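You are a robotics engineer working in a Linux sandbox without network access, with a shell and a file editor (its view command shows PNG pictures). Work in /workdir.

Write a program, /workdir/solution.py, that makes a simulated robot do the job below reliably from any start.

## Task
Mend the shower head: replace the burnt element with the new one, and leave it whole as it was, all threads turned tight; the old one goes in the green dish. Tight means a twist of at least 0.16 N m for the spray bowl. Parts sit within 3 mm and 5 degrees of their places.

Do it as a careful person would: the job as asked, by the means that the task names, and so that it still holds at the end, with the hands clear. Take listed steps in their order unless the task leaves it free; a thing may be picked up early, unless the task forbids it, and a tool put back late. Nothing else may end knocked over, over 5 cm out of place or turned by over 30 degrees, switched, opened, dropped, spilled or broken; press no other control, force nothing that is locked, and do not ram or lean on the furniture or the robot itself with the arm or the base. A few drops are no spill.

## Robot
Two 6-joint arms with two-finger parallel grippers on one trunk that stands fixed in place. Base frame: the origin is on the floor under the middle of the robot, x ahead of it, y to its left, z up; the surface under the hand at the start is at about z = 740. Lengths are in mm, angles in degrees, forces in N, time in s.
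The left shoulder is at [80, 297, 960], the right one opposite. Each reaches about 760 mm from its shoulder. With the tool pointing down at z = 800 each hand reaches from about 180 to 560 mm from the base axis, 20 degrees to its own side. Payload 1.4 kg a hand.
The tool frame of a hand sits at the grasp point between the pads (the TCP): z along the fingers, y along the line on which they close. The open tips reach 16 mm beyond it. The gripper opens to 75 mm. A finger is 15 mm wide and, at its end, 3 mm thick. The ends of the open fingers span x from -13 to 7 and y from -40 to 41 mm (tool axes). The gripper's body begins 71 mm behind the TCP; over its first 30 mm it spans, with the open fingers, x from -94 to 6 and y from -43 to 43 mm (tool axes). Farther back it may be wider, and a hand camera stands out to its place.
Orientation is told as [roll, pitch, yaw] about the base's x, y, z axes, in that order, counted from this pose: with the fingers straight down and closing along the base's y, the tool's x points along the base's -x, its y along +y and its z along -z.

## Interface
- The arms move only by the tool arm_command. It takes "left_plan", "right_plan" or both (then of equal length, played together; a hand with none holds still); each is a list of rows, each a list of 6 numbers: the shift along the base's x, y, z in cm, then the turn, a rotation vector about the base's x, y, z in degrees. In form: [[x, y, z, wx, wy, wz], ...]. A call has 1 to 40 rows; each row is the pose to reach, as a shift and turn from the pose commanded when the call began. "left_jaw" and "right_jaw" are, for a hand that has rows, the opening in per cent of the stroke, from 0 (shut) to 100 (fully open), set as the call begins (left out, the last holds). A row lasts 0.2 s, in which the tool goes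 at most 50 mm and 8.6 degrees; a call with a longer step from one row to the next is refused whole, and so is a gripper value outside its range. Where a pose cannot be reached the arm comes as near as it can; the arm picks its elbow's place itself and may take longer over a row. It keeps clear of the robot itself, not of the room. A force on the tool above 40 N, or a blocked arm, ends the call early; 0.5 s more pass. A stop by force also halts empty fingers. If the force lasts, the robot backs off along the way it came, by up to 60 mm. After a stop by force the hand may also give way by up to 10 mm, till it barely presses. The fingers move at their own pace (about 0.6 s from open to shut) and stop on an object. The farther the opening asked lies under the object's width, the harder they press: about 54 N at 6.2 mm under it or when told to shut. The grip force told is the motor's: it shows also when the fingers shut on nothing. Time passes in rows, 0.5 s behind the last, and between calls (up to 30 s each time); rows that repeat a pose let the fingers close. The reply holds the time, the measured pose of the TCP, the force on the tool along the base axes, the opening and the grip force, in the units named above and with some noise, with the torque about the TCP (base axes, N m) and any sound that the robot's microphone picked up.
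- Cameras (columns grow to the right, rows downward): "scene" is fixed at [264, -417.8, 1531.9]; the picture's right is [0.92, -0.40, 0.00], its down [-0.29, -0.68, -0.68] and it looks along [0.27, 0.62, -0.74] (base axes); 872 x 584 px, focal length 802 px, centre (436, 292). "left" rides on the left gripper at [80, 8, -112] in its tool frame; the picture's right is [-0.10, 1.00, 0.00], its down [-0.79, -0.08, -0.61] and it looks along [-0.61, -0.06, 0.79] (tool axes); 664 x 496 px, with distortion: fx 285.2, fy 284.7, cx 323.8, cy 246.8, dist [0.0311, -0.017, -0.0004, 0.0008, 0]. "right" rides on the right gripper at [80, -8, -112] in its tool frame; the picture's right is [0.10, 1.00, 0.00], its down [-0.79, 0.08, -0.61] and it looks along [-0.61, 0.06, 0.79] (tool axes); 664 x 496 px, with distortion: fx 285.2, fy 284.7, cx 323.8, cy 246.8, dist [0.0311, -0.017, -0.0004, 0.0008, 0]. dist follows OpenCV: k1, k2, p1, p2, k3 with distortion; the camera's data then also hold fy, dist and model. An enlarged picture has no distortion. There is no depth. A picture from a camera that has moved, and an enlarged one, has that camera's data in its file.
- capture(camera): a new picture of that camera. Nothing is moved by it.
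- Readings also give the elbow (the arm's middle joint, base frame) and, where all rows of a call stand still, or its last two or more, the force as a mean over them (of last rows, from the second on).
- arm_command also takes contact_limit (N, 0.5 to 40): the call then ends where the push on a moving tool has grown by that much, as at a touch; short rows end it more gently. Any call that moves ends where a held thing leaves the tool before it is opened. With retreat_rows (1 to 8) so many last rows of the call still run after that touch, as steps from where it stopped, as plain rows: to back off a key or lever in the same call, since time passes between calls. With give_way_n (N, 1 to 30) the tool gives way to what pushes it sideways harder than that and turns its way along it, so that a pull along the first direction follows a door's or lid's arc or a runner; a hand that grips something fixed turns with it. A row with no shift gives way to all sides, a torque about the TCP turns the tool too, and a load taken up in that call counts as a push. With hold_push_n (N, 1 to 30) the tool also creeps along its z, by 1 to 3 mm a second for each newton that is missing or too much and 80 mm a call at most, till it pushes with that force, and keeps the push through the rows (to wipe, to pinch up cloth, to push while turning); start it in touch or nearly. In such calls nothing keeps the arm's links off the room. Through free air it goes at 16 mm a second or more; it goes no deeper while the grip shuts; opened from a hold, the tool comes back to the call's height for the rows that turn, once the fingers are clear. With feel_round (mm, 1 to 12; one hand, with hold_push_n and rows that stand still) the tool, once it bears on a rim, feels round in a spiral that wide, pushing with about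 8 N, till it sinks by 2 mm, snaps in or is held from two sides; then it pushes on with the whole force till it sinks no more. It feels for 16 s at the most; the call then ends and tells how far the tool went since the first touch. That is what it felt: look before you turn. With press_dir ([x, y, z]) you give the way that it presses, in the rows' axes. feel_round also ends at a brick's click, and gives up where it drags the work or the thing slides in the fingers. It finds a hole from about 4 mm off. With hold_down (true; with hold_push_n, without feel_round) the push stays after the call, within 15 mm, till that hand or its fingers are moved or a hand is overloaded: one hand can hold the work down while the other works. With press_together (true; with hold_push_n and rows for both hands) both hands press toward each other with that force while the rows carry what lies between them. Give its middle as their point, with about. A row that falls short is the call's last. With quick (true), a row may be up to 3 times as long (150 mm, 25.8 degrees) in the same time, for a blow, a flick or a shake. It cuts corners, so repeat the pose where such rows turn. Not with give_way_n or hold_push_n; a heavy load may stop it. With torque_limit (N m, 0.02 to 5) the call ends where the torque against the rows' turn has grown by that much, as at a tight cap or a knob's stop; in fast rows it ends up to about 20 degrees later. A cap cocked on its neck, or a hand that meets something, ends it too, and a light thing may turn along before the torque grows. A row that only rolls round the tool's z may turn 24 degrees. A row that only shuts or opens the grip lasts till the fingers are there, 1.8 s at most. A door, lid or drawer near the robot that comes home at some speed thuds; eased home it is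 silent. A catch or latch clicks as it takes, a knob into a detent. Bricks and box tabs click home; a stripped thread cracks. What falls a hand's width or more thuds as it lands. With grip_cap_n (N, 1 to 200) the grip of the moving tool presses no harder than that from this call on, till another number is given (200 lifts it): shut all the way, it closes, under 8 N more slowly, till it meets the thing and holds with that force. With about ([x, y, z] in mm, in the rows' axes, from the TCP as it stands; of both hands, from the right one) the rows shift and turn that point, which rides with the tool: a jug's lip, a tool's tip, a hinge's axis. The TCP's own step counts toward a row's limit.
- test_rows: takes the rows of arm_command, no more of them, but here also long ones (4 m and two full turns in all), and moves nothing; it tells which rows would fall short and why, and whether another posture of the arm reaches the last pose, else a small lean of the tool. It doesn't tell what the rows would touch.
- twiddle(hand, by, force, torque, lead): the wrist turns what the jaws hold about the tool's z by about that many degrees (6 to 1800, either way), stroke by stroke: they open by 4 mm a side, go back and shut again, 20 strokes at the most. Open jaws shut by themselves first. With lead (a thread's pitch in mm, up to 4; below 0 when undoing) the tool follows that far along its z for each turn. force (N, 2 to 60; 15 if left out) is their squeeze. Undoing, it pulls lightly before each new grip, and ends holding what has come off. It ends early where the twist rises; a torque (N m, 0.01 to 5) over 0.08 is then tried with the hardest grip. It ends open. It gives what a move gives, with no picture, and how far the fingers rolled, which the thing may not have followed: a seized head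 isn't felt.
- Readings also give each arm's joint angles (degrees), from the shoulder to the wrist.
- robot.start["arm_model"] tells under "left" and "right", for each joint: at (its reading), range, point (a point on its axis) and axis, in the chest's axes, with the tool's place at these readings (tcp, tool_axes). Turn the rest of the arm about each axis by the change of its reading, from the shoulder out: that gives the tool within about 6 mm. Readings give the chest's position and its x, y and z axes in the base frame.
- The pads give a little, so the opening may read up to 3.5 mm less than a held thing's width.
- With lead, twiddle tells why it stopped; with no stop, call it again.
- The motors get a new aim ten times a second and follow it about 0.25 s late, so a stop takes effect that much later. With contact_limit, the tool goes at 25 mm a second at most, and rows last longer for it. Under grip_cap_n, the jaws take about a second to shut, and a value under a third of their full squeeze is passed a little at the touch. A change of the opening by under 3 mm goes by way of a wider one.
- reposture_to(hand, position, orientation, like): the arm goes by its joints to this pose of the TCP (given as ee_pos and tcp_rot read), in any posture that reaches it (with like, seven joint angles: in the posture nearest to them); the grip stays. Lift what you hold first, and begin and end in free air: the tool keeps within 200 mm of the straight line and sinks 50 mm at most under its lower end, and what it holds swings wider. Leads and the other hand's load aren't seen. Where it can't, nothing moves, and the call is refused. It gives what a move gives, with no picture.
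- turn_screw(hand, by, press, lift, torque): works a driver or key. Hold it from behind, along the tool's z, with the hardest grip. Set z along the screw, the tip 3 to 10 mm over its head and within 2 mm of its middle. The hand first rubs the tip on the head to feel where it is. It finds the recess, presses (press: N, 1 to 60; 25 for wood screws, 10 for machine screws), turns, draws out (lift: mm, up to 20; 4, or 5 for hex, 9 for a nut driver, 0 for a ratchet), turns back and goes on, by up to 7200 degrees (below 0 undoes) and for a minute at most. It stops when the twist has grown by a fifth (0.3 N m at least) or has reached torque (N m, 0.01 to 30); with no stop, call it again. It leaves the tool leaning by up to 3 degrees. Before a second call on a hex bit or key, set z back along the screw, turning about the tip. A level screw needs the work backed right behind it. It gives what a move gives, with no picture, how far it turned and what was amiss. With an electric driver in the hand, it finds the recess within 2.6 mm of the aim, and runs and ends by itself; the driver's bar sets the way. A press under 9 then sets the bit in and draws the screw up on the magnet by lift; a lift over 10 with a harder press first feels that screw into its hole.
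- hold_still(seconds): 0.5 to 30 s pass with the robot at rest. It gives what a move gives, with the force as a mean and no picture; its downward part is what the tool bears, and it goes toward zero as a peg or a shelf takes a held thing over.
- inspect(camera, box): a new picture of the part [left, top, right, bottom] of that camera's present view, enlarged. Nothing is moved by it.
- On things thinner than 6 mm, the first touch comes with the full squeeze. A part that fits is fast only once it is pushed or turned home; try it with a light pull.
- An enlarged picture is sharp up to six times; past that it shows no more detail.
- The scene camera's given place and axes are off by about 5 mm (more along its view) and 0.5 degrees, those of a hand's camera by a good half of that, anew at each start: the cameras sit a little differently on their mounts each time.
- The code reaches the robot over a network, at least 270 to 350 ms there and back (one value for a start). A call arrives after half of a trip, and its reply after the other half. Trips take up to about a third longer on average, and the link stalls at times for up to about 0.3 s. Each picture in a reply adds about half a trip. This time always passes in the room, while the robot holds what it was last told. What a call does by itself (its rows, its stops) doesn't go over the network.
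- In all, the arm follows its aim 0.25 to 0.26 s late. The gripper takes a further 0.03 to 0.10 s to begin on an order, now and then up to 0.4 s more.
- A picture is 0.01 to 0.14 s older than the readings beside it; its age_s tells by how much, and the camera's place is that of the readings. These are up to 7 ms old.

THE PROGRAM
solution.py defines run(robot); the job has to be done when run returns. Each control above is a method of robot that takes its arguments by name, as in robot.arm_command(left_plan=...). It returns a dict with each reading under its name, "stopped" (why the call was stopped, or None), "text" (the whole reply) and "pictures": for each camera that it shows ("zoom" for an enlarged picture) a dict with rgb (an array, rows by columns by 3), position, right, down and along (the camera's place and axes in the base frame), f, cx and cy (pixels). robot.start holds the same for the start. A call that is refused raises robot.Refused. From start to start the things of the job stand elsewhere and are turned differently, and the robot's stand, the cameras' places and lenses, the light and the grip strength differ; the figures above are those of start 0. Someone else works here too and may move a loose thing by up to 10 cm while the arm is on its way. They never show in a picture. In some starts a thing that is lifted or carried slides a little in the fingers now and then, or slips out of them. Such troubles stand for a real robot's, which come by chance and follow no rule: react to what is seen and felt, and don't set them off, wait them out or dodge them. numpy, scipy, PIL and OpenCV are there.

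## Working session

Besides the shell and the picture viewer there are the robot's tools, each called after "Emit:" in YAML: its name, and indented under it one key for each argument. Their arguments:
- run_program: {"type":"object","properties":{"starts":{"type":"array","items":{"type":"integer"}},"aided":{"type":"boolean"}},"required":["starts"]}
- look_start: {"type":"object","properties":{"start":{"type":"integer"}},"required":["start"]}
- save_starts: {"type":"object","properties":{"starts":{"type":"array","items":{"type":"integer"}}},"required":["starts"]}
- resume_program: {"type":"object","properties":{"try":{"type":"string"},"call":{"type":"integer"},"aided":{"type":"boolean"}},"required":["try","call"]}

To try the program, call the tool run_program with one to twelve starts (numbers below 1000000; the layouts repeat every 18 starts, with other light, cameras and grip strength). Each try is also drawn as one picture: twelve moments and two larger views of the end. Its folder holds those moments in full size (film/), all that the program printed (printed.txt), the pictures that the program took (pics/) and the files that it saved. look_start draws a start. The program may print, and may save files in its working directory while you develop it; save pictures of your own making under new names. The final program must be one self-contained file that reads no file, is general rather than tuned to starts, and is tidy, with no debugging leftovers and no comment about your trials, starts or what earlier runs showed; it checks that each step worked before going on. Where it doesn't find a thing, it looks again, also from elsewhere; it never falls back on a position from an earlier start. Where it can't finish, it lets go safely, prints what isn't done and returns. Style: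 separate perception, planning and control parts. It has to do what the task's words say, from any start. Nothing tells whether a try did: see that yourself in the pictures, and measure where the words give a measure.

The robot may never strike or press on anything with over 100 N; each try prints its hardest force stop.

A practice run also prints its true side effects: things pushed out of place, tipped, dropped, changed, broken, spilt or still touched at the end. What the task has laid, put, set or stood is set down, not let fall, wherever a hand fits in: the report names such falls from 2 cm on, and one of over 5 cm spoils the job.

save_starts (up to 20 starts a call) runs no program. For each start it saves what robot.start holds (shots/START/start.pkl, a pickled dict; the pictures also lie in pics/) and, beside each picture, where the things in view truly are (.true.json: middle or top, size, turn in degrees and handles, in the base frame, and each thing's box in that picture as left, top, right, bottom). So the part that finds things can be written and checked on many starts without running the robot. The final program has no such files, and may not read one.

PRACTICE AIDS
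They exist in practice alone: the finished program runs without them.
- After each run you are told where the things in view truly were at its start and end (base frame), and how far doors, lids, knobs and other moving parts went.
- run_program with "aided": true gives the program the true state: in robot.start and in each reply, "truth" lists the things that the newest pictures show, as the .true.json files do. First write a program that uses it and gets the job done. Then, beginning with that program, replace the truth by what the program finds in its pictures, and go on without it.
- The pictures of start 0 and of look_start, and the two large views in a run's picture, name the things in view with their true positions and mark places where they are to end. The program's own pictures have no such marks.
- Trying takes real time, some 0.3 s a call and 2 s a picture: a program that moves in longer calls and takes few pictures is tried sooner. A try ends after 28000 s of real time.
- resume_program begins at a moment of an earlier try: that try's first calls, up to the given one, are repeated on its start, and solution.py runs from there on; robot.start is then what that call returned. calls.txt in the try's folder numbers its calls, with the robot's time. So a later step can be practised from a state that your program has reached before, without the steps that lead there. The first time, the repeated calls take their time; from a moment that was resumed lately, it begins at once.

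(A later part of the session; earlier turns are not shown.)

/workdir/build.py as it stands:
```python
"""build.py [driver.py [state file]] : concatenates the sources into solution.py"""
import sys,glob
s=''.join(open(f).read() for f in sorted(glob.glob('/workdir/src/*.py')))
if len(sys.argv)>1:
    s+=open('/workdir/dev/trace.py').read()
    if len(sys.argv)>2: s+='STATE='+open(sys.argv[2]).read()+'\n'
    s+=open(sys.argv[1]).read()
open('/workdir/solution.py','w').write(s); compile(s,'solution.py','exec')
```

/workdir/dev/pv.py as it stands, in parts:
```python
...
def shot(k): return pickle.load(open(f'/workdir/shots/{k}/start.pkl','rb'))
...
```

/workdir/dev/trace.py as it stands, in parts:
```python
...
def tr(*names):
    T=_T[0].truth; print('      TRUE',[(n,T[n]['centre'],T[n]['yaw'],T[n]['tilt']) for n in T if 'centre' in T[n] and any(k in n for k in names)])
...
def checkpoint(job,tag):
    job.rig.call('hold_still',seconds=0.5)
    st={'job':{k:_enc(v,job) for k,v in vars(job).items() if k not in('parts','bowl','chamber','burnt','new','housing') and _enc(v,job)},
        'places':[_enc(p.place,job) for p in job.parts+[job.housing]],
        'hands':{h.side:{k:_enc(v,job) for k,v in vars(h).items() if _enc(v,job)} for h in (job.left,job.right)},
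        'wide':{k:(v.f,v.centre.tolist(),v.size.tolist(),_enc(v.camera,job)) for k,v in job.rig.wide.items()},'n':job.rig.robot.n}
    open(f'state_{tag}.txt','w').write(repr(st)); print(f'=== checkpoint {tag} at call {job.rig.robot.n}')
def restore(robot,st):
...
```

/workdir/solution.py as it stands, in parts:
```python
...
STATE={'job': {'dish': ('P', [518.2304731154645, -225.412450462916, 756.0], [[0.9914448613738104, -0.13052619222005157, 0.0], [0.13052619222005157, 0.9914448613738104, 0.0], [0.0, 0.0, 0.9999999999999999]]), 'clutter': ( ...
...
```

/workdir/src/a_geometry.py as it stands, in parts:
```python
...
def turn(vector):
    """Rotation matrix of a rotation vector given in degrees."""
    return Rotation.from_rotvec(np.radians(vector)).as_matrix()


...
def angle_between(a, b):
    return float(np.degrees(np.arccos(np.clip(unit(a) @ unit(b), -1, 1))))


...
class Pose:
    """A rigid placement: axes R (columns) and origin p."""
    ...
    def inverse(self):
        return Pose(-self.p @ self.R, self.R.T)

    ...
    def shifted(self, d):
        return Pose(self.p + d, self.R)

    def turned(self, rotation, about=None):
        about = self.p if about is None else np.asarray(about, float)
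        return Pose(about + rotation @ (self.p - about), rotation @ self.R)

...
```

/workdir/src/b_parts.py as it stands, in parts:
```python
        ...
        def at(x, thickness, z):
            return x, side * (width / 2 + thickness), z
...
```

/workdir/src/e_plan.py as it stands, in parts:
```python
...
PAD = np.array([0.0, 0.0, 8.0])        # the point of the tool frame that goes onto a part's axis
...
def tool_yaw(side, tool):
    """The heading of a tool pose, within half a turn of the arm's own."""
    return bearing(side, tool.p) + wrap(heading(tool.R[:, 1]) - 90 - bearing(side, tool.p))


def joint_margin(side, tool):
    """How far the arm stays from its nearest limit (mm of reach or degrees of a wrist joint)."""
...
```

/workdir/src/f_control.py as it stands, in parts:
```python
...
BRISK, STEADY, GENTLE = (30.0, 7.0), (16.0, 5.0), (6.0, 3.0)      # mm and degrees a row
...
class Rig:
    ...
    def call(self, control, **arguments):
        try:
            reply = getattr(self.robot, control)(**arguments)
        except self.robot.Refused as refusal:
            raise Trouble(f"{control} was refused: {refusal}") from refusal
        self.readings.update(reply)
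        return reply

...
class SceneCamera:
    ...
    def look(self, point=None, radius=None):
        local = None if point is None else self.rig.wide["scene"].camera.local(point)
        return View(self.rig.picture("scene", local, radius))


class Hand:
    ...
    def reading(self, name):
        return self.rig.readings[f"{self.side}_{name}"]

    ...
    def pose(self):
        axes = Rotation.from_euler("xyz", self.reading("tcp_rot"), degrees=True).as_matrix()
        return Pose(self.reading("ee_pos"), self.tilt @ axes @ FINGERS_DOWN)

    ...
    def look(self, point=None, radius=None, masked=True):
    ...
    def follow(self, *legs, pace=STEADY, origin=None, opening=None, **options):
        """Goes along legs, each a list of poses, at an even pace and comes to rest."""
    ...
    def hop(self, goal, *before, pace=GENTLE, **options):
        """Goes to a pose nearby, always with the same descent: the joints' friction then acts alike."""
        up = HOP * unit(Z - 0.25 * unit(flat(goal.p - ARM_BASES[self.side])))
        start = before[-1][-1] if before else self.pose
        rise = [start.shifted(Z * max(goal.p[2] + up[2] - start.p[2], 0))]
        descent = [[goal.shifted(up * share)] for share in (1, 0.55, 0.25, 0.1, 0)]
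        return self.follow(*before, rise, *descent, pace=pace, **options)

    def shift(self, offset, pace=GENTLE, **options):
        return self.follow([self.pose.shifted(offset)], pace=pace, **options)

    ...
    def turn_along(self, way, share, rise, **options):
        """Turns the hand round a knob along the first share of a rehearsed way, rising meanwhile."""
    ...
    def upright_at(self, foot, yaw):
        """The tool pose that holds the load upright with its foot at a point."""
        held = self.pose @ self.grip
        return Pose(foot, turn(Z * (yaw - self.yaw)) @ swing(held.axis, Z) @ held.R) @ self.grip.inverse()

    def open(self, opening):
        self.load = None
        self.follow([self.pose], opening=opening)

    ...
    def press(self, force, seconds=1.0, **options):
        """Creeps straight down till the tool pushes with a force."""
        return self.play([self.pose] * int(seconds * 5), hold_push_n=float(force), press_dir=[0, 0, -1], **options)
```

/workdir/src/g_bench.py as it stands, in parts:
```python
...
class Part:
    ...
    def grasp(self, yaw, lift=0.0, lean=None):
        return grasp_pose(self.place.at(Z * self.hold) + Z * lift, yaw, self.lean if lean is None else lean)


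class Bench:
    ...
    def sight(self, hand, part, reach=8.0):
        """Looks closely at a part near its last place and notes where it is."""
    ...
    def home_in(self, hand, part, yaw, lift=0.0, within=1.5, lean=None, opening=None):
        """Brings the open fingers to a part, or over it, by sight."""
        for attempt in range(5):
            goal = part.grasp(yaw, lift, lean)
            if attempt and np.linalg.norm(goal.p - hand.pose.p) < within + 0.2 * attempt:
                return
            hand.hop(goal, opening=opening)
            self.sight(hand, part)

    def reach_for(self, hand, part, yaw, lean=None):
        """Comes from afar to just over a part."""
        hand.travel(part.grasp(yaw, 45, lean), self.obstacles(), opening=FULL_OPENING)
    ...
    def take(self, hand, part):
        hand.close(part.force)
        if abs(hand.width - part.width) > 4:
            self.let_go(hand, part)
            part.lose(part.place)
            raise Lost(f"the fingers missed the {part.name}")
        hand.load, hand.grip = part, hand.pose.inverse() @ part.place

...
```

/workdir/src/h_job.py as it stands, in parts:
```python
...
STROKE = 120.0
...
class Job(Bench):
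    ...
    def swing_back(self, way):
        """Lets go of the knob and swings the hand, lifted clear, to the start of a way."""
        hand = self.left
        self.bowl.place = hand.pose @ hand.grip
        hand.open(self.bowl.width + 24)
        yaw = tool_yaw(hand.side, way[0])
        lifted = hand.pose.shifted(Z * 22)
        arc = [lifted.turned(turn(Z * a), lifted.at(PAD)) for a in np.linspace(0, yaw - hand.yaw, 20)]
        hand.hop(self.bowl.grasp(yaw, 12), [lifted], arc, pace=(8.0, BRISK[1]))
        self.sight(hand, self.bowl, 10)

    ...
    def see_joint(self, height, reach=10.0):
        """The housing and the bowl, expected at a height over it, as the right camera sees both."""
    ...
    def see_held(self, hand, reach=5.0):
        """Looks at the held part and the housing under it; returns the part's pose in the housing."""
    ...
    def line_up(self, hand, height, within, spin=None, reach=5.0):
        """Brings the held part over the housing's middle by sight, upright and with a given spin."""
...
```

Emit:
resume_program:
  try: "024_start14"
  call: 287
  aided: true

```text
start 14: the program ran to its end; ended at 641 s after 33 calls; force stops 0; side effects: shower bowl is still touched; picture: runs/027_start14/film.png
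truly, at the start (base frame, mm): new element middle [433.0, -92.0, 776.0], turned 23.0 degrees; spray bowl middle [525.0, 40.0, 824.0], turned -90.0 degrees; scrap dish top [525.0, -225.0, 756.0], turned -90.0 degrees; green dish middle [525.0, -225.0, 763.0], turned -90.0 degrees; shower housing middle [556.0, 40.0, 774.0], turned -90.0 degrees; shower work board middle [585.0, 40.0, 761.0], turned -90.0 degrees
truly, at the end (base frame, mm): heating chamber middle [524.0, 42.0, 812.0], turned -92.0 degrees; spray bowl middle [524.0, 43.0, 832.0], turned -27.0 degrees; burnt element middle [512.0, -219.0, 778.0], turned -132.0 degrees; scrap dish top [526.0, -225.0, 756.0], turned -90.0 degrees; shower housing middle [556.0, 41.0, 777.0], turned -91.0 degrees; shower work board middle [585.0, 40.0, 761.0], turned -90.0 degrees; green dish middle [526.0, -225.0, 763.0], turned -90.0 degrees; shower leaflet middle [878.0, 32.0, 873.0], turned -92.0 degrees
800.6] tilt=[-0.7 -0.6] yaw=-148.2 share=0.99 n=98
[313] inspect {'camera': 'right', 'box': [222, 70, 387, 194]}
      fit BOWL p=[532.4  26.4 787.2] d=[-1.1 -2.3  1.2] tilt=[-0.8 -0.5 57.3] yaw=-0.0 share=0.58 n=269
      dots p=[532.2  26.3 787.5] tilt=[-0.9 -0.7] yaw=-29.0 share=0.77 n=82
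      fit HOUSING_SIDE p=[533.   26.9 742.8] d=[-0.5 -1.8  0.1] tilt=[-0.3 -0.2 57.3] yaw=0.7 share=0.66 n=140
[-0.6 -0.4 44.7] [-0.6 -0.4 57.3]
      TRUE [('spray bowl', [524.0, 37.0, 833.0], 91.0, 2), ('shower housing', [556.0, 39.0, 776.0], -89.0, 2)]
[314] t=633.3 arm_ left 26 [   0.7   12.7   -6.9    2.3   -2.1 -120. ]  -> p=[522.3, 37.1, 872.5] r=[2.1, -43.0, -91.9] F=[-3.2, 0.4, 4.9] Tz=0.1 w=32.9 g=33.7 
[315] inspect {'camera': 'left', 'box': [100, 1, 534, 326]}
      fit BOWL p=[522.7  40.5 796.7] d=[-0.1  3.1 -0.3] tilt=[ 0.5 -0.5 57.3] yaw=95.5 share=0.69 n=252
      dots p=[522.7  40.5 796.8] tilt=[ 0.6 -0.3] yaw=95.3 share=0.71 n=70
[316] inspect {'camera': 'right', 'box': [222, 69, 386, 192]}
      fit BOWL p=[531.1  27.  784.3] d=[-0.5  1.1  2.1] tilt=[-1.1  1.4 57.3] yaw=0.0 share=0.73 n=340
      dots p=[530.8  26.8 784.6] tilt=[-1.2  1.3] yaw=-25.4 share=0.96 n=100
      fit HOUSING_SIDE p=[532.1  26.5 740.9] d=[ 0.5  0.6 -0.4] tilt=[-0.6  1.3 57.3] yaw=0.7 share=0.64 n=139
[-0.8 -0.6 43.8] [-0.5  0.1 57.3]
      TRUE [('spray bowl', [524.0, 39.0, 831.0], -26.0, 1), ('shower housing', [556.0, 39.0, 776.0], -89.0, 1)]
[317] t=637.7 hold left   {'seconds': 0.5} -> p=[522.0, 36.7, 872.5] r=[2.2, -42.9, -92.5] F=[-2.9, -0.4, 5.4] Tz=0.04 w=32.9 g=35.1 
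=== checkpoint bowl_turned at call 317
[318] t=639.1 arm_ left 3 [ 0.  0. 12.  0.  0.  0.]  -> p=[521.5, 40.6, 875.7] r=[2.7, -41.4, -93.4] F=[-2.1, -1.2, -3.2] Tz=0.0 w=32.9 g=34.4 
[319] inspect {'camera': 'left', 'box': [98, 0, 536, 327]}
      fit BOWL p=[523.   42.8 800.1] d=[-0.  -3.9 -0.2] tilt=[ 0.1  1.1 57.3] yaw=94.5 share=0.78 n=275
      dots p=[523.   42.8 800.3] tilt=[0.1 1.3] yaw=94.5 share=0.84 n=83
[320] inspect {'camera': 'right', 'box': [220, 69, 390, 196]}
      fit BOWL p=[528.4  34.7 785.8] d=[-0.9  2.5 -2.7] tilt=[-0.7  1.5 57.3] yaw=0.0 share=0.74 n=328
      dots p=[528.1  34.5 786.1] tilt=[-0.8  1.4] yaw=-26.3 share=0.93 n=100
      fit HOUSING_SIDE p=[529.1  34.2 742.6] d=[-0.1  2.   1.3] tilt=[-0.4  1.2 57.3] yaw=0.7 share=0.62 n=132
[-0.7 -0.6 43.5] [-0.4  0.2 57.3]
      TRUE [('spray bowl', [524.0, 43.0, 832.0], -27.0, 2), ('shower housing', [556.0, 41.0, 777.0], -91.0, 2)]
```

```bash
cd /workdir && grep -v inspect runs/027_start14/printed.txt | tail -n +14 | cut -c1-250 | head -30
```

```text
[298] t=598.2 arm_ left 19 [-102.9 -188.7   97.9   -0.    -0.   -24.2]  -> p=[520.0, 44.2, 924.4] r=[-1.4, -38.5, -28.6] F=[5.4, -1.9, 0.3] Tz=0.07 w=32.9 g=38.3 
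      fit BOWL p=[522.2  42.3 849. ] d=[ 0.6  0.7 -0.3] tilt=[ 1.7 -0.2 57.3] yaw=149.2 share=0.83 n=298
      dots p=[522.2  42.3 849.2] tilt=[ 1.6 -0.1] yaw=149.3 share=0.98 n=92
[300] t=602.7 arm_ left 11 [  0.4  -2.6 -35.8  -0.1  -1.6  -1. ]  -> p=[520.0, 40.1, 892.2] r=[-0.5, -40.3, -30.3] F=[-0.3, 0.9, -0.4] Tz=0.04 w=32.9 g=37.9 
      fit BOWL p=[524.6  38.3 817.1] d=[ 0.   0.  -0.2] tilt=[-0.1  0.  57.3] yaw=148.1 share=0.82 n=294
      dots p=[524.5  38.3 817.3] tilt=[-0.2  0.1] yaw=148.1 share=1.00 n=94
      fit BOWL p=[532.9  34.8 803.2] d=[ 1.8  2.7 -2. ] tilt=[-0.8 -0.8 57.3] yaw=-0.0 share=0.83 n=319
      dots p=[532.9  34.8 803.4] tilt=[-1.  -0.9] yaw=27.3 share=1.00 n=107
      fit HOUSING_SIDE p=[530.8  32.2 743.8] d=[-0.3  0.2  0.4] tilt=[-0.1 -0.1 57.3] yaw=0.7 share=0.52 n=177
line_up [ 2.2  2.6 59.6] [-0.9 -0.8 57.3] 0.0
      TRUE [('spray bowl', [526.0, 43.0, 848.0], 87.0, 1), ('shower housing', [557.0, 41.0, 774.0], -90.0, 0)]
[303] t=608.4 arm_ left 7 [-2.1 -2.6 -8.6  0.   0.   0. ]  -> p=[517.6, 37.2, 884.6] r=[-0.5, -40.5, -30.7] F=[0.7, 0.5, 0.5] Tz=0.01 w=32.9 g=38.3 
      fit BOWL p=[522.1  35.4 809.1] d=[-0.   0.1 -0.2] tilt=[-0.2  0.1 57.3] yaw=147.7 share=0.79 n=285
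      dots p=[522.1  35.3 809.3] tilt=[-0.3  0.1] yaw=147.8 share=1.00 n=94
      fit BOWL p=[530.6  32.  794.8] d=[ 0.   0.2 -0.1] tilt=[-0.9 -0.7 57.3] yaw=-0.0 share=0.79 n=343
      dots p=[530.4  31.9 795.1] tilt=[-1.  -0.7] yaw=26.9 share=1.00 n=108
      fit HOUSING_SIDE p=[530.9  32.1 743.1] d=[ 0.4  0.3 -0.4] tilt=[-0.   0.1 57.3] yaw=0.7 share=0.53 n=135
line_up [-0.5 -0.3 52.1] [-0.9 -0.8 57.3] 0.0
      TRUE [('spray bowl', [524.0, 40.0, 840.0], 86.0, 1), ('shower housing', [557.0, 41.0, 774.0], -90.0, 0)]
[306] t=613.1 hold left   {'seconds': 0.5} -> p=[517.3, 37.3, 883.7] r=[-0.5, -40.4, -30.7] F=[-0.6, 0.8, 0.7] Tz=-0.01 w=32.9 g=38.4 
=== checkpoint bowl_lined at call 306
[307] t=616.0 arm_ left 10 [0. 0. 0. 0. 0. 0.] {'hold_push_n': 3.0, 'press_dir': [0, 0, -1]} -> p=[519.2, 36.1, 876.9] r=[-0.7, -41.0, -30.5] F=[-2.7, 3.3, -3.2] Tz=0.02 w=32.9 g=38.2 
      fit BOWL p=[522.6  34.3 801.7] d=[-1.7  0.9 -0.2] tilt=[ 0.9 -0.3 57.3] yaw=147.8 share=0.82 n=297
      dots p=[522.6  34.3 801.9] tilt=[ 0.7 -0.2] yaw=148.1 share=1.00 n=94
      fit BOWL p=[531.2  31.6 786.9] d=[ 0.4 -0.8 -0.8] tilt=[ 0.2 -1.1 57.3] yaw=0.0 share=0.75 n=341
      dots p=[530.9  31.4 787.2] tilt=[ 0.1 -1.2] yaw=27.3 share=0.99 n=107
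      fit HOUSING_SIDE p=[531.2  32.6 742.7] d=[ 0.4  0.2 -0.4] tilt=[ 0.5 -0.9 57.3] yaw=0.7 share=0.61 n=135
[-0.7 -0.5 44.6]
      TRUE [('spray bowl', [525.0, 39.0, 832.0], 87.0, 1), ('shower housing', [557.0, 40.0, 775.0], -91.0, 1)]
[310] t=620.5 hold left   {'seconds': 0.5} -> p=[519.2, 36.0, 877.0] r=[-0.7, -41.0, -30.5] F=[-3.2, 2.2, -1.6] Tz=0.0 w=32.9 g=38.1 
```

```bash
cd /workdir && cat > dev/x1.py <<'E'
def run(robot):
    j=restore(robot,STATE); L=j.left; R=j.right; bowl=j.bowl
    for k in range(10):
        j.swing_back(j.tightening)
        j.home_in(L,bowl,j.yaws[-1])
        j.take(L,bowl)
        if k==6: checkpoint(j,'six')
        y0=L.yaw
        stop=L.turn_along(j.tightening,1.0,-1.0,torque_limit=0.25)
        h,b=j.see_joint(40,8); s=h.inverse()@b
        print('STROKE',k,stop,'turned',y0-L.yaw,'h',s.p,L.reading('torque')); tr('bowl','housing')
        if stop and s.p[2]<37: break
    checkpoint(j,'stopped')
    for k in range(12):
        p=L.pose
        L.follow([p.turned(turn(-Z*2.5),p.at(PAD))],pace=GENTLE)
        r=j.rig.call('hold_still',seconds=1.0)
        h,b=j.see_joint(36,8); s=h.inverse()@b
        print('STEP',k,'yaw',L.yaw,'T',r['left_torque'],'F',r['left_wrist_force'],'bowl',b.yaw,s.p); tr('bowl','housing')
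E
python build.py dev/x1.py runs/027_start14/state_bowl_turned.txt
```

```text
(no output)
```

Emit:
resume_program:
  try: "027_start14"
  call: 317
  aided: true

```text
start 14: the program crashed; ended at 658 s after 9 calls; force stops 1, the hardest at 40 N; side effects: shower bowl is still touched; picture: runs/028_start14/film.png
truly, at the start (base frame, mm): new element middle [433.0, -92.0, 776.0], turned 23.0 degrees; spray bowl middle [525.0, 40.0, 824.0], turned -90.0 degrees; scrap dish top [525.0, -225.0, 756.0], turned -90.0 degrees; green dish middle [525.0, -225.0, 763.0], turned -90.0 degrees; shower housing middle [556.0, 40.0, 774.0], turned -90.0 degrees; shower work board middle [585.0, 40.0, 761.0], turned -90.0 degrees
truly, at the end (base frame, mm): heating chamber middle [532.0, 34.0, 816.0], turned -91.0 degrees; spray bowl middle [533.0, 31.0, 836.0], turned -31.0 degrees; burnt element middle [512.0, -219.0, 778.0], turned -132.0 degrees; scrap dish top [526.0, -225.0, 756.0], turned -90.0 degrees; shower housing middle [558.0, 39.0, 778.0], turned -91.0 degrees; shower work board middle [586.0, 40.0, 761.0], turned -90.0 degrees; green dish middle [526.0, -225.0, 763.0], turned -90.0 degrees; shower leaflet middle [878.0, 32.0, 873.0], turned -92.0 degrees
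 as far as the arm can: row 1 (row 1: the arm can't take that pose from this posture; short by 0.0 mm and 3.0 degrees)"]
[319] t=645.9 arm_ left 29 [ -3.4   2.7  10.8   6.3  10.9 119.9]  -> p=[522.0, 49.7, 885.0] r=[0.7, -35.1, 29.2] F=[-1.4, -0.3, 14.4] Tz=-0.07 w=56.9 g=0.1 
[320] inspect {'camera': 'left', 'box': [85, 0, 511, 318]}
      fit BOWL p=[524.8  34.  796.1] d=[ 4.  -6.1 -0.2] tilt=[ 0.2  0.6 57.3] yaw=95.4 share=0.86 n=326
      dots p=[524.8  34.  796.3] tilt=[0.1 0.6] yaw=94.5 share=1.00 n=103
[321] t=649.7 arm_ left 9 [ -0.8 -16.5 -12.7  -3.7   1.3  -0. ]  -> p=[521.2, 45.6, 882.2] r=[1.0, -34.5, 28.8] F=[-4.9, 4.7, 23.9] Tz=-0.12 w=56.3 g=0.0 
[322] inspect {'camera': 'left', 'box': [89, 2, 497, 307]}
      fit BOWL p=[522.8  30.8 793.7] d=[-2.1 -4.1 -2.4] tilt=[ 0.7  0.  57.3] yaw=94.5 share=0.84 n=329
      dots p=[522.8  30.8 793.9] tilt=[ 0.6 -0. ] yaw=94.0 share=0.99 n=102
[323] t=653.5 arm_ left 9 [ -1.  -16.4 -12.5  -3.6   1.2   0.2]  -> p=[520.6, 43.4, 874.7] r=[1.6, -33.9, 29.3] F=[-9.6, 9.4, 28.9] Tz=-0.11 w=56.1 g=0.2 
[324] inspect {'camera': 'left', 'box': [82, 6, 498, 317]}
      fit BOWL p=[521.2  31.  786.3] d=[-2.6  0.2 -7.7] tilt=[ 2.  -1.2 57.3] yaw=94.0 share=0.85 n=325
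      dots p=[521.2  31.  786.4] tilt=[ 1.9 -1.3] yaw=93.7 share=0.99 n=102
[325] t=657.5 arm_ left 9 [ -0.4 -16.2 -11.6  -2.4   2.4  -0.7]  -> p=[531.6, 34.0, 886.5] r=[-0.5, -35.4, 31.1] F=[-2.1, 1.1, 13.6] Tz=-0.07 w=59.1 g=0.0 ['stops so far: 1, the hardest at 40 N', 'stopped in row 9 (left hand): the force on the tool passed its limit at 40 N (the readings are from after the stop); the commanded pose is now the measured one']
[326] inspect {'camera': 'left', 'box': [103, 0, 527, 317]}
      fit BOWL p=[523.8  23.8 794.6] d=[-0.2 -5.3  7.8] tilt=[-1.3 -0.4 57.3] yaw=93.7 share=0.15 n=59
      dots p=[523.   22.7 795.2] tilt=[0.1 0.5] yaw=80.5 share=0.05 n=5
Traceback (most recent call last):
  File "solution.py", line 1441, in run
    j.home_in(L,bowl,j.yaws[-1])
    ~~~~~~~~~^^^^^^^^^^^^^^^^^^^
  File "solution.py", line 1041, in home_in
    self.sight(hand, part)
    ~~~~~~~~~~^^^^^^^^^^^^
  File "solution.py", line 1021, in sight
    raise Lost(f"the {part.name} isn't where it was")
<run_path>.Lost: the spray bowl isn't where it was
```

```bash
cd /workdir && grep "STROKE\|STEP\|TRUE\|heard\|torque_limit\|checkpoint" runs/028_start14/printed.txt | cut -c1-330
```

```text
(no output)
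```

```bash
cd /workdir && head -n 3 runs/028_start14/printed.txt | cut -c1-600; grep "tightening" runs/027_start14/state_bowl_turned.txt | head -c 10; python - <<'E'
exec(open('/workdir/dev/pv.py').read())
exec(open('/workdir/src/e_plan.py').read())
st=eval(open('/workdir/runs/027_start14/state_bowl_turned.txt').read())
print(st['job']['yaws'])
for k in ('tightening','undoing'):
    for e in st['job'][k][1]:
        p=Pose(e[1],e[2]); print(k,p.at(PAD),tool_yaw('left',p),joint_margin('left',p),angle_between(p.axis,-Z))
s=shot(14); print([ (j['range']) for j in s['arm_model']['left']['joints']] if 'joints' in s['arm_model']['left'] else s['arm_model']['left'])
E
grep -n "turn\|120\.\|out of reach" runs/018_start14/printed.txt | cut -c1-260 | head -40
```

```text
[318] t=639.2 arm_ left 2 [0. 0. 0. 0. 0. 0.] {'left_jaw': 76.0} -> p=[521.6, 35.1, 873.8] r=[1.9, -43.5, -92.0] F=[1.3, -0.5, 0.3] Tz=0.06 w=57.3 g=0.1 ["left hand out of reach, approached as far as the arm can: row 1 (row 1: the arm can't take that pose from this posture; short by 0.0 mm and 3.0 degrees)"]
[319] t=645.9 arm_ left 29 [ -3.4   2.7  10.8   6.3  10.9 119.9]  -> p=[522.0, 49.7, 885.0] r=[0.7, -35.1, 29.2] F=[-1.4, -0.3, 14.4] Tz=-0.07 w=56.9 g=0.1 
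[320] inspect {'camera': 'left', 'box': [85, 0, 511, 318]}
{'job': {'('A', [-90.47100265300253, -60.47100265300253, -30.47100265300253, -0.47100265300252886, 29.52899734699747])
tightening [524.75  37.26 876.45] 29.528997346997464 21.604465181876094 32.0
tightening [523.84  40.14 877.6 ] -0.6362491301343809 51.080924539820614 33.26105303155654
tightening [520.14  42.   871.1 ] -30.573635256837456 58.44600689115276 32.40434806461997
tightening [521.85  43.43 871.23] -60.592148715771216 52.074768127560304 32.54006308957186
tightening [522.02  43.55 870.63] -90.4966525239215 31.900610721846363 32.60755022964934
undoing [526.    40.46 875.31] -90.47100265300253 18.78965262219657 31.99999999999999
undoing [524.09  34.79 875.87] -59.612244629536406 49.19026815480643 33.04144931990711
undoing [523.81  33.94 877.12] -29.497683904426825 58.055919643761825 33.41855117026612
undoing [520.73  34.77 869.78] 0.5255854712990562 52.106937961861206 32.011175330360835
undoing [522.24  34.61 869.55] 30.213537582917226 31.984989926557034 32.01514866557082
{'at': [41.07, 11.78, 0.0, 80.38, 87.44, 89.56, 40.44], 'range': [[-148.0, 173.0], [-88.0, 118.0], [0.0, 0.0], [2.0, 175.0], [-88.0, 88.0], [2.0, 178.0], [-118.0, 118.0]], 'point': [[60.0, 300.0, -40.9], [75.1, 286.8, 0.0], [75.1, 286.8, 0.0], [115.7, 251.4, 258.4], [302.0, 89.1, 309.2], [332.2, 62.8, 235.5], [302.4, 88.4, 199.9]], 'axis': [[0.0, 0.0, -1.0], [0.6569, 0.7539, 0.0], [0.0, 0.0, 0.0], [0.6569, 0.7539, 0.0], [0.6569, 0.7539, 0.0], [0.7539, -0.6569, 0.0071], [-0.0003, 0.0105, 0.9999]], 'slides': [False, False, False, False, False, False, False], 'tcp': [258.4, 87.5, 68.9], 'tool_axes': [[-0.9999, 0.011, -0.0004], [0.011, 0.9999, -0.0105], [0.0003, -0.0105, -0.9999]]}
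103:[54] t=111.2 arm_ left 26 [ -7.6 -11.9  -4.8  -2.8   1.7 120.7]  -> p=[520.2, 32.3, 866.1] r=[-2.9, -34.2, 30.8] F=[-3.4, 4.1, 5.4] Tz=-0.06 w=32.8 g=37.2 
106:[56] t=118.1 arm_ left 23 [   4.     5.6   15.5    3.4    1.9 -120.3]  -> p=[522.5, 34.3, 877.2] r=[-1.5, -31.2, -88.4] F=[2.2, -1.3, 0.9] Tz=0.03 w=57.0 g=0.0 
110:turned 119.90448228791055
120:[63] t=135.7 arm_ left 26 [ -7.6 -11.9  -4.8  -2.8   1.7 120.7]  -> p=[519.5, 31.0, 869.5] r=[-2.1, -33.7, 30.0] F=[-4.4, 5.3, -0.9] Tz=-0.04 w=33.0 g=34.9 
127:turned 239.40290130572427
137:[72] t=158.9 arm_ left 26 [ -7.6 -11.9  -4.8  -2.8   1.7 120.7]  -> p=[518.9, 31.2, 870.4] r=[-1.9, -33.2, 29.8] F=[-4.7, 4.9, 0.1] Tz=-0.08 w=33.1 g=38.2 
144:turned 358.6684553481367
158:[83] t=185.5 arm_ left 26 [ -7.6 -11.9  -4.8  -2.8   1.7 120.7]  -> p=[520.0, 33.1, 869.2] r=[-3.0, -34.7, 29.9] F=[-3.9, 2.9, 7.0] Tz=-0.14 w=33.2 g=38.1 
165:turned 477.6817531297761
187:[98] t=218.9 arm_ left 26 [ -7.6 -11.9  -4.8  -2.8   1.7 120.7]  -> p=[519.0, 31.0, 872.8] r=[-2.7, -33.7, 30.7] F=[-3.5, 3.5, 5.1] Tz=-0.08 w=33.0 g=37.5 
190:[100] t=226.3 arm_ left 24 [   5.1    8.2   13.7    2.9    1.  -120.6]  -> p=[518.5, 38.4, 877.5] r=[-2.4, -30.9, -88.2] F=[5.6, -2.3, 0.4] Tz=0.01 w=56.9 g=0.1 
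194:turned 597.5855116744995
204:[107] t=242.8 arm_ left 26 [ -7.6 -11.9  -4.8  -2.8   1.7 120.7]  -> p=[520.0, 31.2, 875.1] r=[-2.1, -34.3, 29.8] F=[-6.0, 4.1, 4.0] Tz=-0.11 w=32.7 g=33.9 
211:turned 717.0759605897651
221:[116] t=266.8 arm_ left 26 [ -7.6 -11.9  -4.8  -2.8   1.7 120.7]  -> p=[519.6, 31.2, 876.5] r=[-1.6, -34.1, 29.5] F=[-5.0, 5.2, 0.9] Tz=-0.09 w=32.7 g=37.4 
228:turned 836.2385084187661
250:[131] t=301.2 arm_ left 26 [ -7.6 -11.9  -4.8  -2.8   1.7 120.7]  -> p=[518.5, 30.6, 873.7] r=[-3.3, -34.1, 31.4] F=[-4.0, 5.4, 2.6] Tz=-0.06 w=32.8 g=34.2 
```

```bash
cd /workdir && python - <<'E'
p='/workdir/src/g_bench.py'; s=open(p).read()
s=s.replace('''            hand.hop(goal, opening=opening)
            self.sight(hand, part)
''','''            hand.hop(goal, opening=opening)
            if hand.reading("wrist_force")[2] > 12:
                hand.shift(Z * 20)
            self.sight(hand, part)
''')
open(p,'w').write(s)
p='/workdir/src/h_job.py'; s=open(p).read()
s=s.replace("lifted = hand.pose.shifted(Z * 22)","lifted = hand.pose.shifted(Z * 26)").replace("hand.hop(self.bowl.grasp(yaw, 12), [lifted]","hand.hop(self.bowl.grasp(yaw, 18), [lifted]")
s+='''
    def start_thread(self):
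        """Turns the bowl back a little and then forward as far as the wrist goes."""
        hand = self.left
        axis = (hand.pose @ hand.grip).p
        for sense in (1, -1):
            arc = (hand.pose.turned(turn(Z * sense * a), axis) for a in np.arange(0, 121 if sense < 0 else 51, 5))
            hand.follow(list(itertools.takewhile(lambda pose: joint_margin(hand.side, pose) > 15, arc)))
'''
open(p,'w').write(s)
E
cat > dev/x1.py <<'E'
def run(robot):
    j=restore(robot,STATE); L=j.left; R=j.right; bowl=j.bowl
    L.press(3,2.0)
    print(j.see_held(L).p); tr('bowl','housing')
    j.start_thread()
    print(j.see_held(L).p); tr('bowl','housing')
    for k in range(10):
        j.swing_back(j.tightening)
        h,b=j.see_joint(40,8); s=h.inverse()@b; print('FREE',s.p,s.axis*57.3)
        j.home_in(L,bowl,j.yaws[-1])
        j.take(L,bowl)
        if k==6: checkpoint(j,'six')
        y0=L.yaw
        stop=L.turn_along(j.tightening,1.0,-1.0,torque_limit=0.25)
        h,b=j.see_joint(40,8); s=h.inverse()@b
        print('STROKE',k,stop,'turned',y0-L.yaw,'h',s.p,L.reading('torque')); tr('bowl','housing')
        if stop and s.p[2]<37: break
    checkpoint(j,'stopped')
    for k in range(12):
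        p=L.pose
        L.follow([p.turned(turn(-Z*2.5),p.at(PAD))],pace=GENTLE)
        r=j.rig.call('hold_still',seconds=1.0)
        h,b=j.see_joint(36,8); s=h.inverse()@b
        print('STEP',k,'yaw',L.yaw,'T',r['left_torque'],'F',r['left_wrist_force'],'bowl',b.yaw,s.p); tr('bowl','housing')
E
python build.py dev/x1.py runs/027_start14/state_bowl_lined.txt
```

```text
(no output)
```

Emit:
resume_program:
  try: "027_start14"
  call: 306
  aided: true

```text
start 14: the program ran to its end; ended at 896 s after 120 calls; force stops 0; side effects: shower bowl is still touched; picture: runs/029_start14/film.png
truly, at the start (base frame, mm): new element middle [433.0, -92.0, 776.0], turned 23.0 degrees; spray bowl middle [525.0, 40.0, 824.0], turned -90.0 degrees; scrap dish top [525.0, -225.0, 756.0], turned -90.0 degrees; green dish middle [525.0, -225.0, 763.0], turned -90.0 degrees; shower housing middle [556.0, 40.0, 774.0], turned -90.0 degrees; shower work board middle [585.0, 40.0, 761.0], turned -90.0 degrees
truly, at the end (base frame, mm): heating chamber middle [526.0, 42.0, 811.0], turned -92.0 degrees; spray bowl middle [526.0, 42.0, 825.0], turned -95.0 degrees; burnt element middle [512.0, -219.0, 778.0], turned -132.0 degrees; scrap dish top [526.0, -225.0, 756.0], turned -90.0 degrees; shower housing middle [557.0, 41.0, 775.0], turned -91.0 degrees; shower work board middle [586.0, 40.0, 761.0], turned -90.0 degrees; green dish middle [526.0, -225.0, 763.0], turned -90.0 degrees; shower leaflet middle [878.0, 32.0, 873.0], turned -92.0 degrees
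 865.3] r=[-2.7, -32.1, -67.4] F=[-6.6, 0.4, -1.0] Tz=0.71 w=33.0 g=34.4 
[419] t=885.4 hold left   {'seconds': 1.0} -> p=[523.9, 46.6, 865.3] r=[-2.7, -32.1, -67.5] F=[-4.7, 0.1, 0.4] Tz=0.71 w=33.0 g=34.8 
[420] inspect {'camera': 'right', 'box': [230, 71, 385, 187]}
      fit BOWL p=[535.   36.4 785.1] d=[ 0.2  0.2 -0.4] tilt=[ 0.2  0.2 57.3] yaw=-0.0 share=0.76 n=366
      dots p=[534.9  36.3 785.3] tilt=[0.1 0.1] yaw=26.0 share=0.96 n=102
      fit HOUSING_SIDE p=[534.8  36.3 749.5] d=[ 0.   0.1 -0. ] tilt=[ 0.   0.  57.3] yaw=0.7 share=0.64 n=106
STEP 9 yaw -68.82528309666296 T [0.07, -0.1, 0.71] F [-4.7, 0.1, 0.4] bowl 25.986828625067545 [ 0.1  0.  35.9]
      TRUE [('spray bowl', [526.0, 42.0, 825.0], -95.0, 1), ('shower housing', [557.0, 41.0, 775.0], -91.0, 1)]
[421] t=888.4 arm_ left 2 [ 0.2  0.   0.  -0.  -0.  -2.5]  -> p=[524.0, 46.7, 865.5] r=[-2.9, -31.6, -69.5] F=[-5.5, 0.4, -0.7] Tz=0.75 w=33.0 g=34.9 
[422] t=890.2 hold left   {'seconds': 1.0} -> p=[523.9, 46.7, 865.5] r=[-2.9, -31.7, -69.7] F=[-5.7, 0.2, 0.4] Tz=0.72 w=33.5 g=34.1 
[423] inspect {'camera': 'right', 'box': [230, 71, 385, 187]}
      fit BOWL p=[535.   36.5 785.2] d=[ 0.2  0.1 -0.3] tilt=[ 0.1  0.3 57.3] yaw=-0.0 share=0.75 n=362
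      dots p=[534.9  36.5 785.5] tilt=[0.  0.2] yaw=26.0 share=0.96 n=102
      fit HOUSING_SIDE p=[534.8  36.4 749.6] d=[-0.  0.  0.] tilt=[ 0.   0.1 57.3] yaw=0.7 share=0.63 n=105
STEP 10 yaw -71.1075375434412 T [0.11, -0.11, 0.72] F [-5.7, 0.2, 0.4] bowl 25.999540363513116 [ 0.1  0.  35.9]
      TRUE [('spray bowl', [526.0, 42.0, 825.0], -95.0, 1), ('shower housing', [557.0, 41.0, 775.0], -91.0, 1)]
[424] t=893.3 arm_ left 2 [ 0.2  0.   0.   0.  -0.  -2.5]  -> p=[524.1, 48.1, 865.6] r=[-3.1, -31.8, -71.5] F=[-5.4, 1.5, -0.2] Tz=0.74 w=33.2 g=34.3 
[425] t=895.1 hold left   {'seconds': 1.0} -> p=[524.1, 48.0, 865.6] r=[-3.1, -31.8, -71.6] F=[-6.7, 0.6, -1.0] Tz=0.76 w=33.3 g=34.0 
[426] inspect {'camera': 'right', 'box': [230, 71, 385, 187]}
      fit BOWL p=[535.   36.8 785.4] d=[ 0.2  0.1 -0.3] tilt=[ 0.1  0.3 57.3] yaw=-0.0 share=0.74 n=359
      dots p=[534.9  36.7 785.7] tilt=[-0.   0.2] yaw=26.0 share=0.94 n=100
      fit HOUSING_SIDE p=[534.9  36.7 749.7] d=[ 0.  0. -0.] tilt=[-0.   0.1 57.3] yaw=0.7 share=0.63 n=105
STEP 11 yaw -73.11133104373604 T [0.04, -0.07, 0.76] F [-6.7, 0.6, -1.0] bowl 25.99752758948917 [-0.  -0.1 36. ]
      TRUE [('spray bowl', [526.0, 42.0, 825.0], -95.0, 1), ('shower housing', [557.0, 41.0, 775.0], -91.0, 1)]
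```

```bash
cd /workdir && head -n 26 runs/029_start14/printed.txt | grep -v "inspect\|fit \|dots" | cut -c1-250; grep "STROKE\|STEP\|FREE\|TRUE\|heard\|torque_limit\|checkpoint" runs/029_start14/printed.txt | cut -c1-330
```

```text
[307] t=615.8 arm_ left 10 [0. 0. 0. 0. 0. 0.] {'hold_push_n': 3.0, 'press_dir': [0, 0, -1]} -> p=[519.6, 36.6, 876.9] r=[-0.8, -41.1, -30.6] F=[-0.9, 0.7, -0.8] Tz=0.1 w=33.0 g=33.9 
[-0.6 -0.4 44.4]
      TRUE [('spray bowl', [526.0, 39.0, 832.0], 87.0, 1), ('shower housing', [557.0, 40.0, 775.0], -91.0, 1)]
[310] t=622.2 arm_ left 12 [-0.5 -2.9  0.   0.   0.  50. ]  -> p=[520.1, 28.5, 877.3] r=[0.6, -40.3, 14.4] F=[-1.0, 4.1, -2.3] Tz=-0.8 w=32.9 g=34.7 
[311] t=628.0 arm_ left 25 [  -1.4   10.9    0.     0.    -0.  -115. ]  -> p=[523.5, 44.2, 875.1] r=[1.1, -40.5, -96.3] F=[-5.2, 0.4, -5.0] Tz=0.08 w=33.1 g=34.2 
[-0.5 -0.4 43.4]
      TRUE [('spray bowl', [524.0, 41.0, 832.0], -20.0, 0), ('shower housing', [556.0, 41.0, 776.0], -91.0, 0)]
[314] t=632.4 arm_ left 2 [0. 0. 0. 0. 0. 0.] {'left_jaw': 76.0} -> p=[523.5, 44.2, 875.0] r=[1.2, -40.5, -96.7] F=[-0.9, 0.2, -1.2] Tz=-0.01 w=56.9 g=0.0 
[315] t=639.3 arm_ left 30 [ -2.5  -4.6  18.6   5.5   7.4 125.2]  -> p=[516.5, 41.6, 898.8] r=[1.0, -34.1, 28.3] F=[0.0, 1.1, 1.2] Tz=0.01 w=56.9 g=0.1 
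      TRUE [('spray bowl', [526.0, 39.0, 832.0], 87.0, 1), ('shower housing', [557.0, 40.0, 775.0], -91.0, 1)]
      TRUE [('spray bowl', [524.0, 41.0, 832.0], -20.0, 0), ('shower housing', [556.0, 41.0, 776.0], -91.0, 0)]
FREE [-0.1 -0.1 42.9] [-0.1 -0.1 57.3]
[321] t=655.5 arm_ left 26 [   0.7   12.7   -6.9    2.3   -2.1 -120. ] {'torque_limit': 0.25} -> p=[523.3, 45.0, 869.7] r=[-0.1, -33.4, -88.9] F=[-5.1, 1.8, 1.6] Tz=0.07 w=32.9 g=33.8 
STROKE 0 None turned 118.53902099901141 h [-0.5 -0.3 42.3] [0.05, 0.15, 0.07]
      TRUE [('spray bowl', [525.0, 41.0, 830.0], -138.0, 0), ('shower housing', [557.0, 40.0, 775.0], -91.0, 0)]
FREE [-0.5 -0.3 42.3] [-0.2 -0.1 57.3]
[334] t=688.9 arm_ left 26 [   0.7   12.7   -6.9    2.3   -2.1 -120. ] {'torque_limit': 0.25} -> p=[524.1, 45.3, 869.5] r=[-0.1, -32.8, -89.3] F=[-6.6, 2.3, 2.1] Tz=0.05 w=32.9 g=38.1 
STROKE 1 None turned 119.20104985620836 h [-0.4 -0.3 41.2] [-0.11, -0.06, 0.05]
      TRUE [('spray bowl', [525.0, 41.0, 829.0], 103.0, 0), ('shower housing', [557.0, 40.0, 774.0], -91.0, 0)]
FREE [-0.3 -0.2 41.1] [-0.2 -0.1 57.3]
[343] t=715.1 arm_ left 26 [   0.7   12.7   -6.9    2.3   -2.1 -120. ] {'torque_limit': 0.25} -> p=[524.2, 45.4, 869.3] r=[0.5, -34.4, -89.4] F=[-4.4, 2.1, 1.6] Tz=0.04 w=33.3 g=38.7 
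STROKE 2 None turned 118.65180108177853 h [-0.4 -0.3 40.3] [0.06, 0.15, 0.04]
      TRUE [('spray bowl', [525.0, 41.0, 828.0], -16.0, 0), ('shower housing', [557.0, 40.0, 775.0], -91.0, 0)]
FREE [-0.4 -0.3 40.3] [-0.2 -0.1 57.3]
[354] t=744.8 arm_ left 26 [   0.7   12.7   -6.9    2.3   -2.1 -120. ] {'torque_limit': 0.25} -> p=[523.6, 43.9, 868.6] r=[-0.6, -33.3, -88.6] F=[-5.1, 2.8, 3.9] Tz=0.08 w=33.0 g=38.8 
STROKE 3 None turned 118.84403275308004 h [-0.5 -0.4 39.4] [-0.14, 0.02, 0.08]
      TRUE [('spray bowl', [525.0, 41.0, 827.0], -134.0, 0), ('shower housing', [557.0, 40.0, 774.0], -91.0, 0)]
FREE [-0.6 -0.5 39.5] [-0.3 -0.  57.3]
[363] t=771.5 arm_ left 26 [   0.7   12.7   -6.9    2.3   -2.1 -120. ] {'torque_limit': 0.25} -> p=[524.1, 44.7, 865.6] r=[0.0, -34.3, -89.0] F=[-4.7, 1.9, 3.9] Tz=0.1 w=33.1 g=34.3 
STROKE 4 None turned 118.73003568875059 h [-0.5 -0.4 38.5] [-0.06, 0.24, 0.1]
      TRUE [('spray bowl', [525.0, 41.0, 826.0], 107.0, 0), ('shower housing', [557.0, 40.0, 775.0], -91.0, 0)]
FREE [-0.5 -0.4 38.4] [-0.2 -0.1 57.3]
[376] t=805.6 arm_ left 26 [   0.7   12.7   -6.9    2.3   -2.1 -120. ] {'torque_limit': 0.25} -> p=[523.0, 42.9, 864.8] r=[-0.1, -33.1, -88.9] F=[-5.4, 2.5, 2.8] Tz=0.1 w=33.2 g=34.1 
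STROKE 5 None turned 118.50367058219653 h [-0.6 -0.5 37.6] [-0.14, 0.18, 0.1]
      TRUE [('spray bowl', [525.0, 40.0, 825.0], -11.0, 0), ('shower housing', [557.0, 40.0, 775.0], -91.0, 0)]
FREE [-0.4 -0.3 37.3] [-0.2  0.  57.3]
=== checkpoint six at call 387
[388] t=835.5 arm_ left 26 [   0.7   12.7   -6.9    2.3   -2.1 -120. ] {'torque_limit': 0.25} -> p=[521.5, 42.7, 865.5] r=[-1.9, -33.1, -47.7] F=[2.9, -0.6, 3.0] Tz=-0.05 w=33.3 g=34.2 ['stopped in row 18 (left hand): the torque grew by the amount asked; the commanded pose is now the measured one']
STROKE 6 stopped in row 18 (left hand): the torque grew by the amount asked; the commanded pose is now the measured one turned 78.38813344449292 h [ 0.1  0.  35.8] [0.09, -0.11, -0.05]
      TRUE [('spray bowl', [526.0, 41.0, 825.0], -89.0, 1), ('shower housing', [557.0, 41.0, 775.0], -90.0, 1)]
=== checkpoint stopped at call 390
STEP 0 yaw -48.96648816546632 T [0.01, -0.09, 0.13] F [-5.1, 1.4, -0.4] bowl -29.028861207696085 [ 0.2  0.1 35.8]
      TRUE [('spray bowl', [526.0, 41.0, 825.0], -90.0, 1), ('shower housing', [557.0, 41.0, 775.0], -91.0, 1)]
STEP 1 yaw -50.46444335118038 T [0.04, -0.13, 0.34] F [-4.3, 0.2, 0.2] bowl -30.403600232858526 [ 0.2  0.1 35.7]
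      TRUE [('spray bowl', [526.0, 41.0, 825.0], -91.0, 1), ('shower housing', [557.0, 41.0, 775.0], -91.0, 1)]
STEP 2 yaw -52.913551699128014 T [0.02, -0.13, 0.32] F [-4.0, 0.9, -0.2] bowl 27.11906712438024 [ 0.3  0.2 35.6]
      TRUE [('spray bowl', [526.0, 41.0, 825.0], -94.0, 1), ('shower housing', [557.0, 41.0, 775.0], -91.0, 1)]
STEP 3 yaw -54.20904381243587 T [0.03, -0.12, 0.62] F [-5.5, 1.3, 0.0] bowl 26.014887584752604 [ 0.4  0.2 35.5]
      TRUE [('spray bowl', [526.0, 42.0, 825.0], -95.0, 1), ('shower housing', [557.0, 41.0, 775.0], -91.0, 1)]
STEP 4 yaw -55.5507851950122 T [0.03, -0.09, 0.76] F [-5.0, 0.1, 0.0] bowl 25.992695039220035 [ 0.3  0.1 35.6]
      TRUE [('spray bowl', [526.0, 42.0, 825.0], -95.0, 1), ('shower housing', [557.0, 41.0, 775.0], -91.0, 1)]
STEP 5 yaw -57.94599813140899 T [0.04, -0.12, 0.86] F [-4.9, 0.6, 0.1] bowl 25.983339852812882 [ 0.1  0.1 35.8]
      TRUE [('spray bowl', [526.0, 42.0, 825.0], -95.0, 1), ('shower housing', [557.0, 41.0, 775.0], -91.0, 1)]
STEP 6 yaw -60.3815106322545 T [0.14, -0.09, 0.88] F [-5.0, 1.7, 0.0] bowl 25.964658207831818 [ 0.1  0.  35.8]
      TRUE [('spray bowl', [526.0, 42.0, 825.0], -95.0, 1), ('shower housing', [557.0, 41.0, 775.0], -91.0, 1)]
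STEP 7 yaw -63.83046876336552 T [0.11, -0.08, 0.65] F [-5.7, 0.5, -1.2] bowl 26.00703176095377 [ 0.1  0.1 35.8]
      TRUE [('spray bowl', [526.0, 42.0, 825.0], -95.0, 1), ('shower housing', [557.0, 41.0, 775.0], -91.0, 1)]
STEP 8 yaw -66.66783476525673 T [0.11, -0.13, 0.57] F [-5.6, 1.4, -0.1] bowl 26.004889064412488 [ 0.1  0.1 35.8]
      TRUE [('spray bowl', [526.0, 42.0, 825.0], -95.0, 1), ('shower housing', [557.0, 41.0, 775.0], -91.0, 1)]
STEP 9 yaw -68.82528309666296 T [0.07, -0.1, 0.71] F [-4.7, 0.1, 0.4] bowl 25.986828625067545 [ 0.1  0.  35.9]
      TRUE [('spray bowl', [526.0, 42.0, 825.0], -95.0, 1), ('shower housing', [557.0, 41.0, 775.0], -91.0, 1)]
STEP 10 yaw -71.1075375434412 T [0.11, -0.11, 0.72] F [-5.7, 0.2, 0.4] bowl 25.999540363513116 [ 0.1  0.  35.9]
      TRUE [('spray bowl', [526.0, 42.0, 825.0], -95.0, 1), ('shower housing', [557.0, 41.0, 775.0], -91.0, 1)]
STEP 11 yaw -73.11133104373604 T [0.04, -0.07, 0.76] F [-6.7, 0.6, -1.0] bowl 25.99752758948917 [-0.  -0.1 36. ]
      TRUE [('spray bowl', [526.0, 42.0, 825.0], -95.0, 1), ('shower housing', [557.0, 41.0, 775.0], -91.0, 1)]
```

```bash
cd /workdir && python - <<'E'
p='/workdir/src/h_job.py'; s=open(p).read()
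s=s[:s.index("    def start_thread")]+'''    def start_thread(self):
        """Turns the bowl forward as far as the wrist goes."""
        hand = self.left
        axis = (hand.pose @ hand.grip).p
        arc = (hand.pose.turned(turn(-Z * angle), axis) for angle in np.arange(0, STROKE + 1, 5))
        hand.follow(list(itertools.takewhile(lambda pose: joint_margin(hand.side, pose) > 15, arc)))
'''
open(p,'w').write(s)
E
cat > dev/x1.py <<'E'
def run(robot):
    j=restore(robot,STATE); L=j.left; R=j.right; bowl=j.bowl
    L.hop(L.upright_at(j.housing.place.at(Z*53),L.yaw-35))
    j.line_up(L,51,1.0,None,10)
    L.press(3,2.0)
    print('PRESSED',j.see_held(L).p); tr('bowl','housing')
    j.start_thread()
    print('STARTED',j.see_held(L).p); tr('bowl','housing')
    for k in range(10):
        j.swing_back(j.tightening)
        h,b=j.see_joint(40,8); s=h.inverse()@b; print('FREE',s.p,s.axis*57.3)
        j.home_in(L,bowl,j.yaws[-1],within=2.0)
        j.take(L,bowl)
        y0=L.yaw
        stop=L.turn_along(j.tightening,1.0,-1.0,torque_limit=0.25)
        h,b=j.see_joint(40,8); s=h.inverse()@b
        print('STROKE',k,stop,'turned',y0-L.yaw,'h',s.p,L.reading('torque')); tr('bowl','housing')
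        if stop and s.p[2]<37: break
    checkpoint(j,'stopped')
    for k in range(6):
        p=L.pose
        L.follow([p.turned(turn(-Z*2.5),p.at(PAD))],pace=GENTLE)
        print('STEP',k,'yaw',L.yaw,'T',L.reading('torque')); L.look(); tr('bowl','housing')
E
python build.py dev/x1.py runs/027_start14/state_bowl_lined.txt
```

```text
(no output)
```

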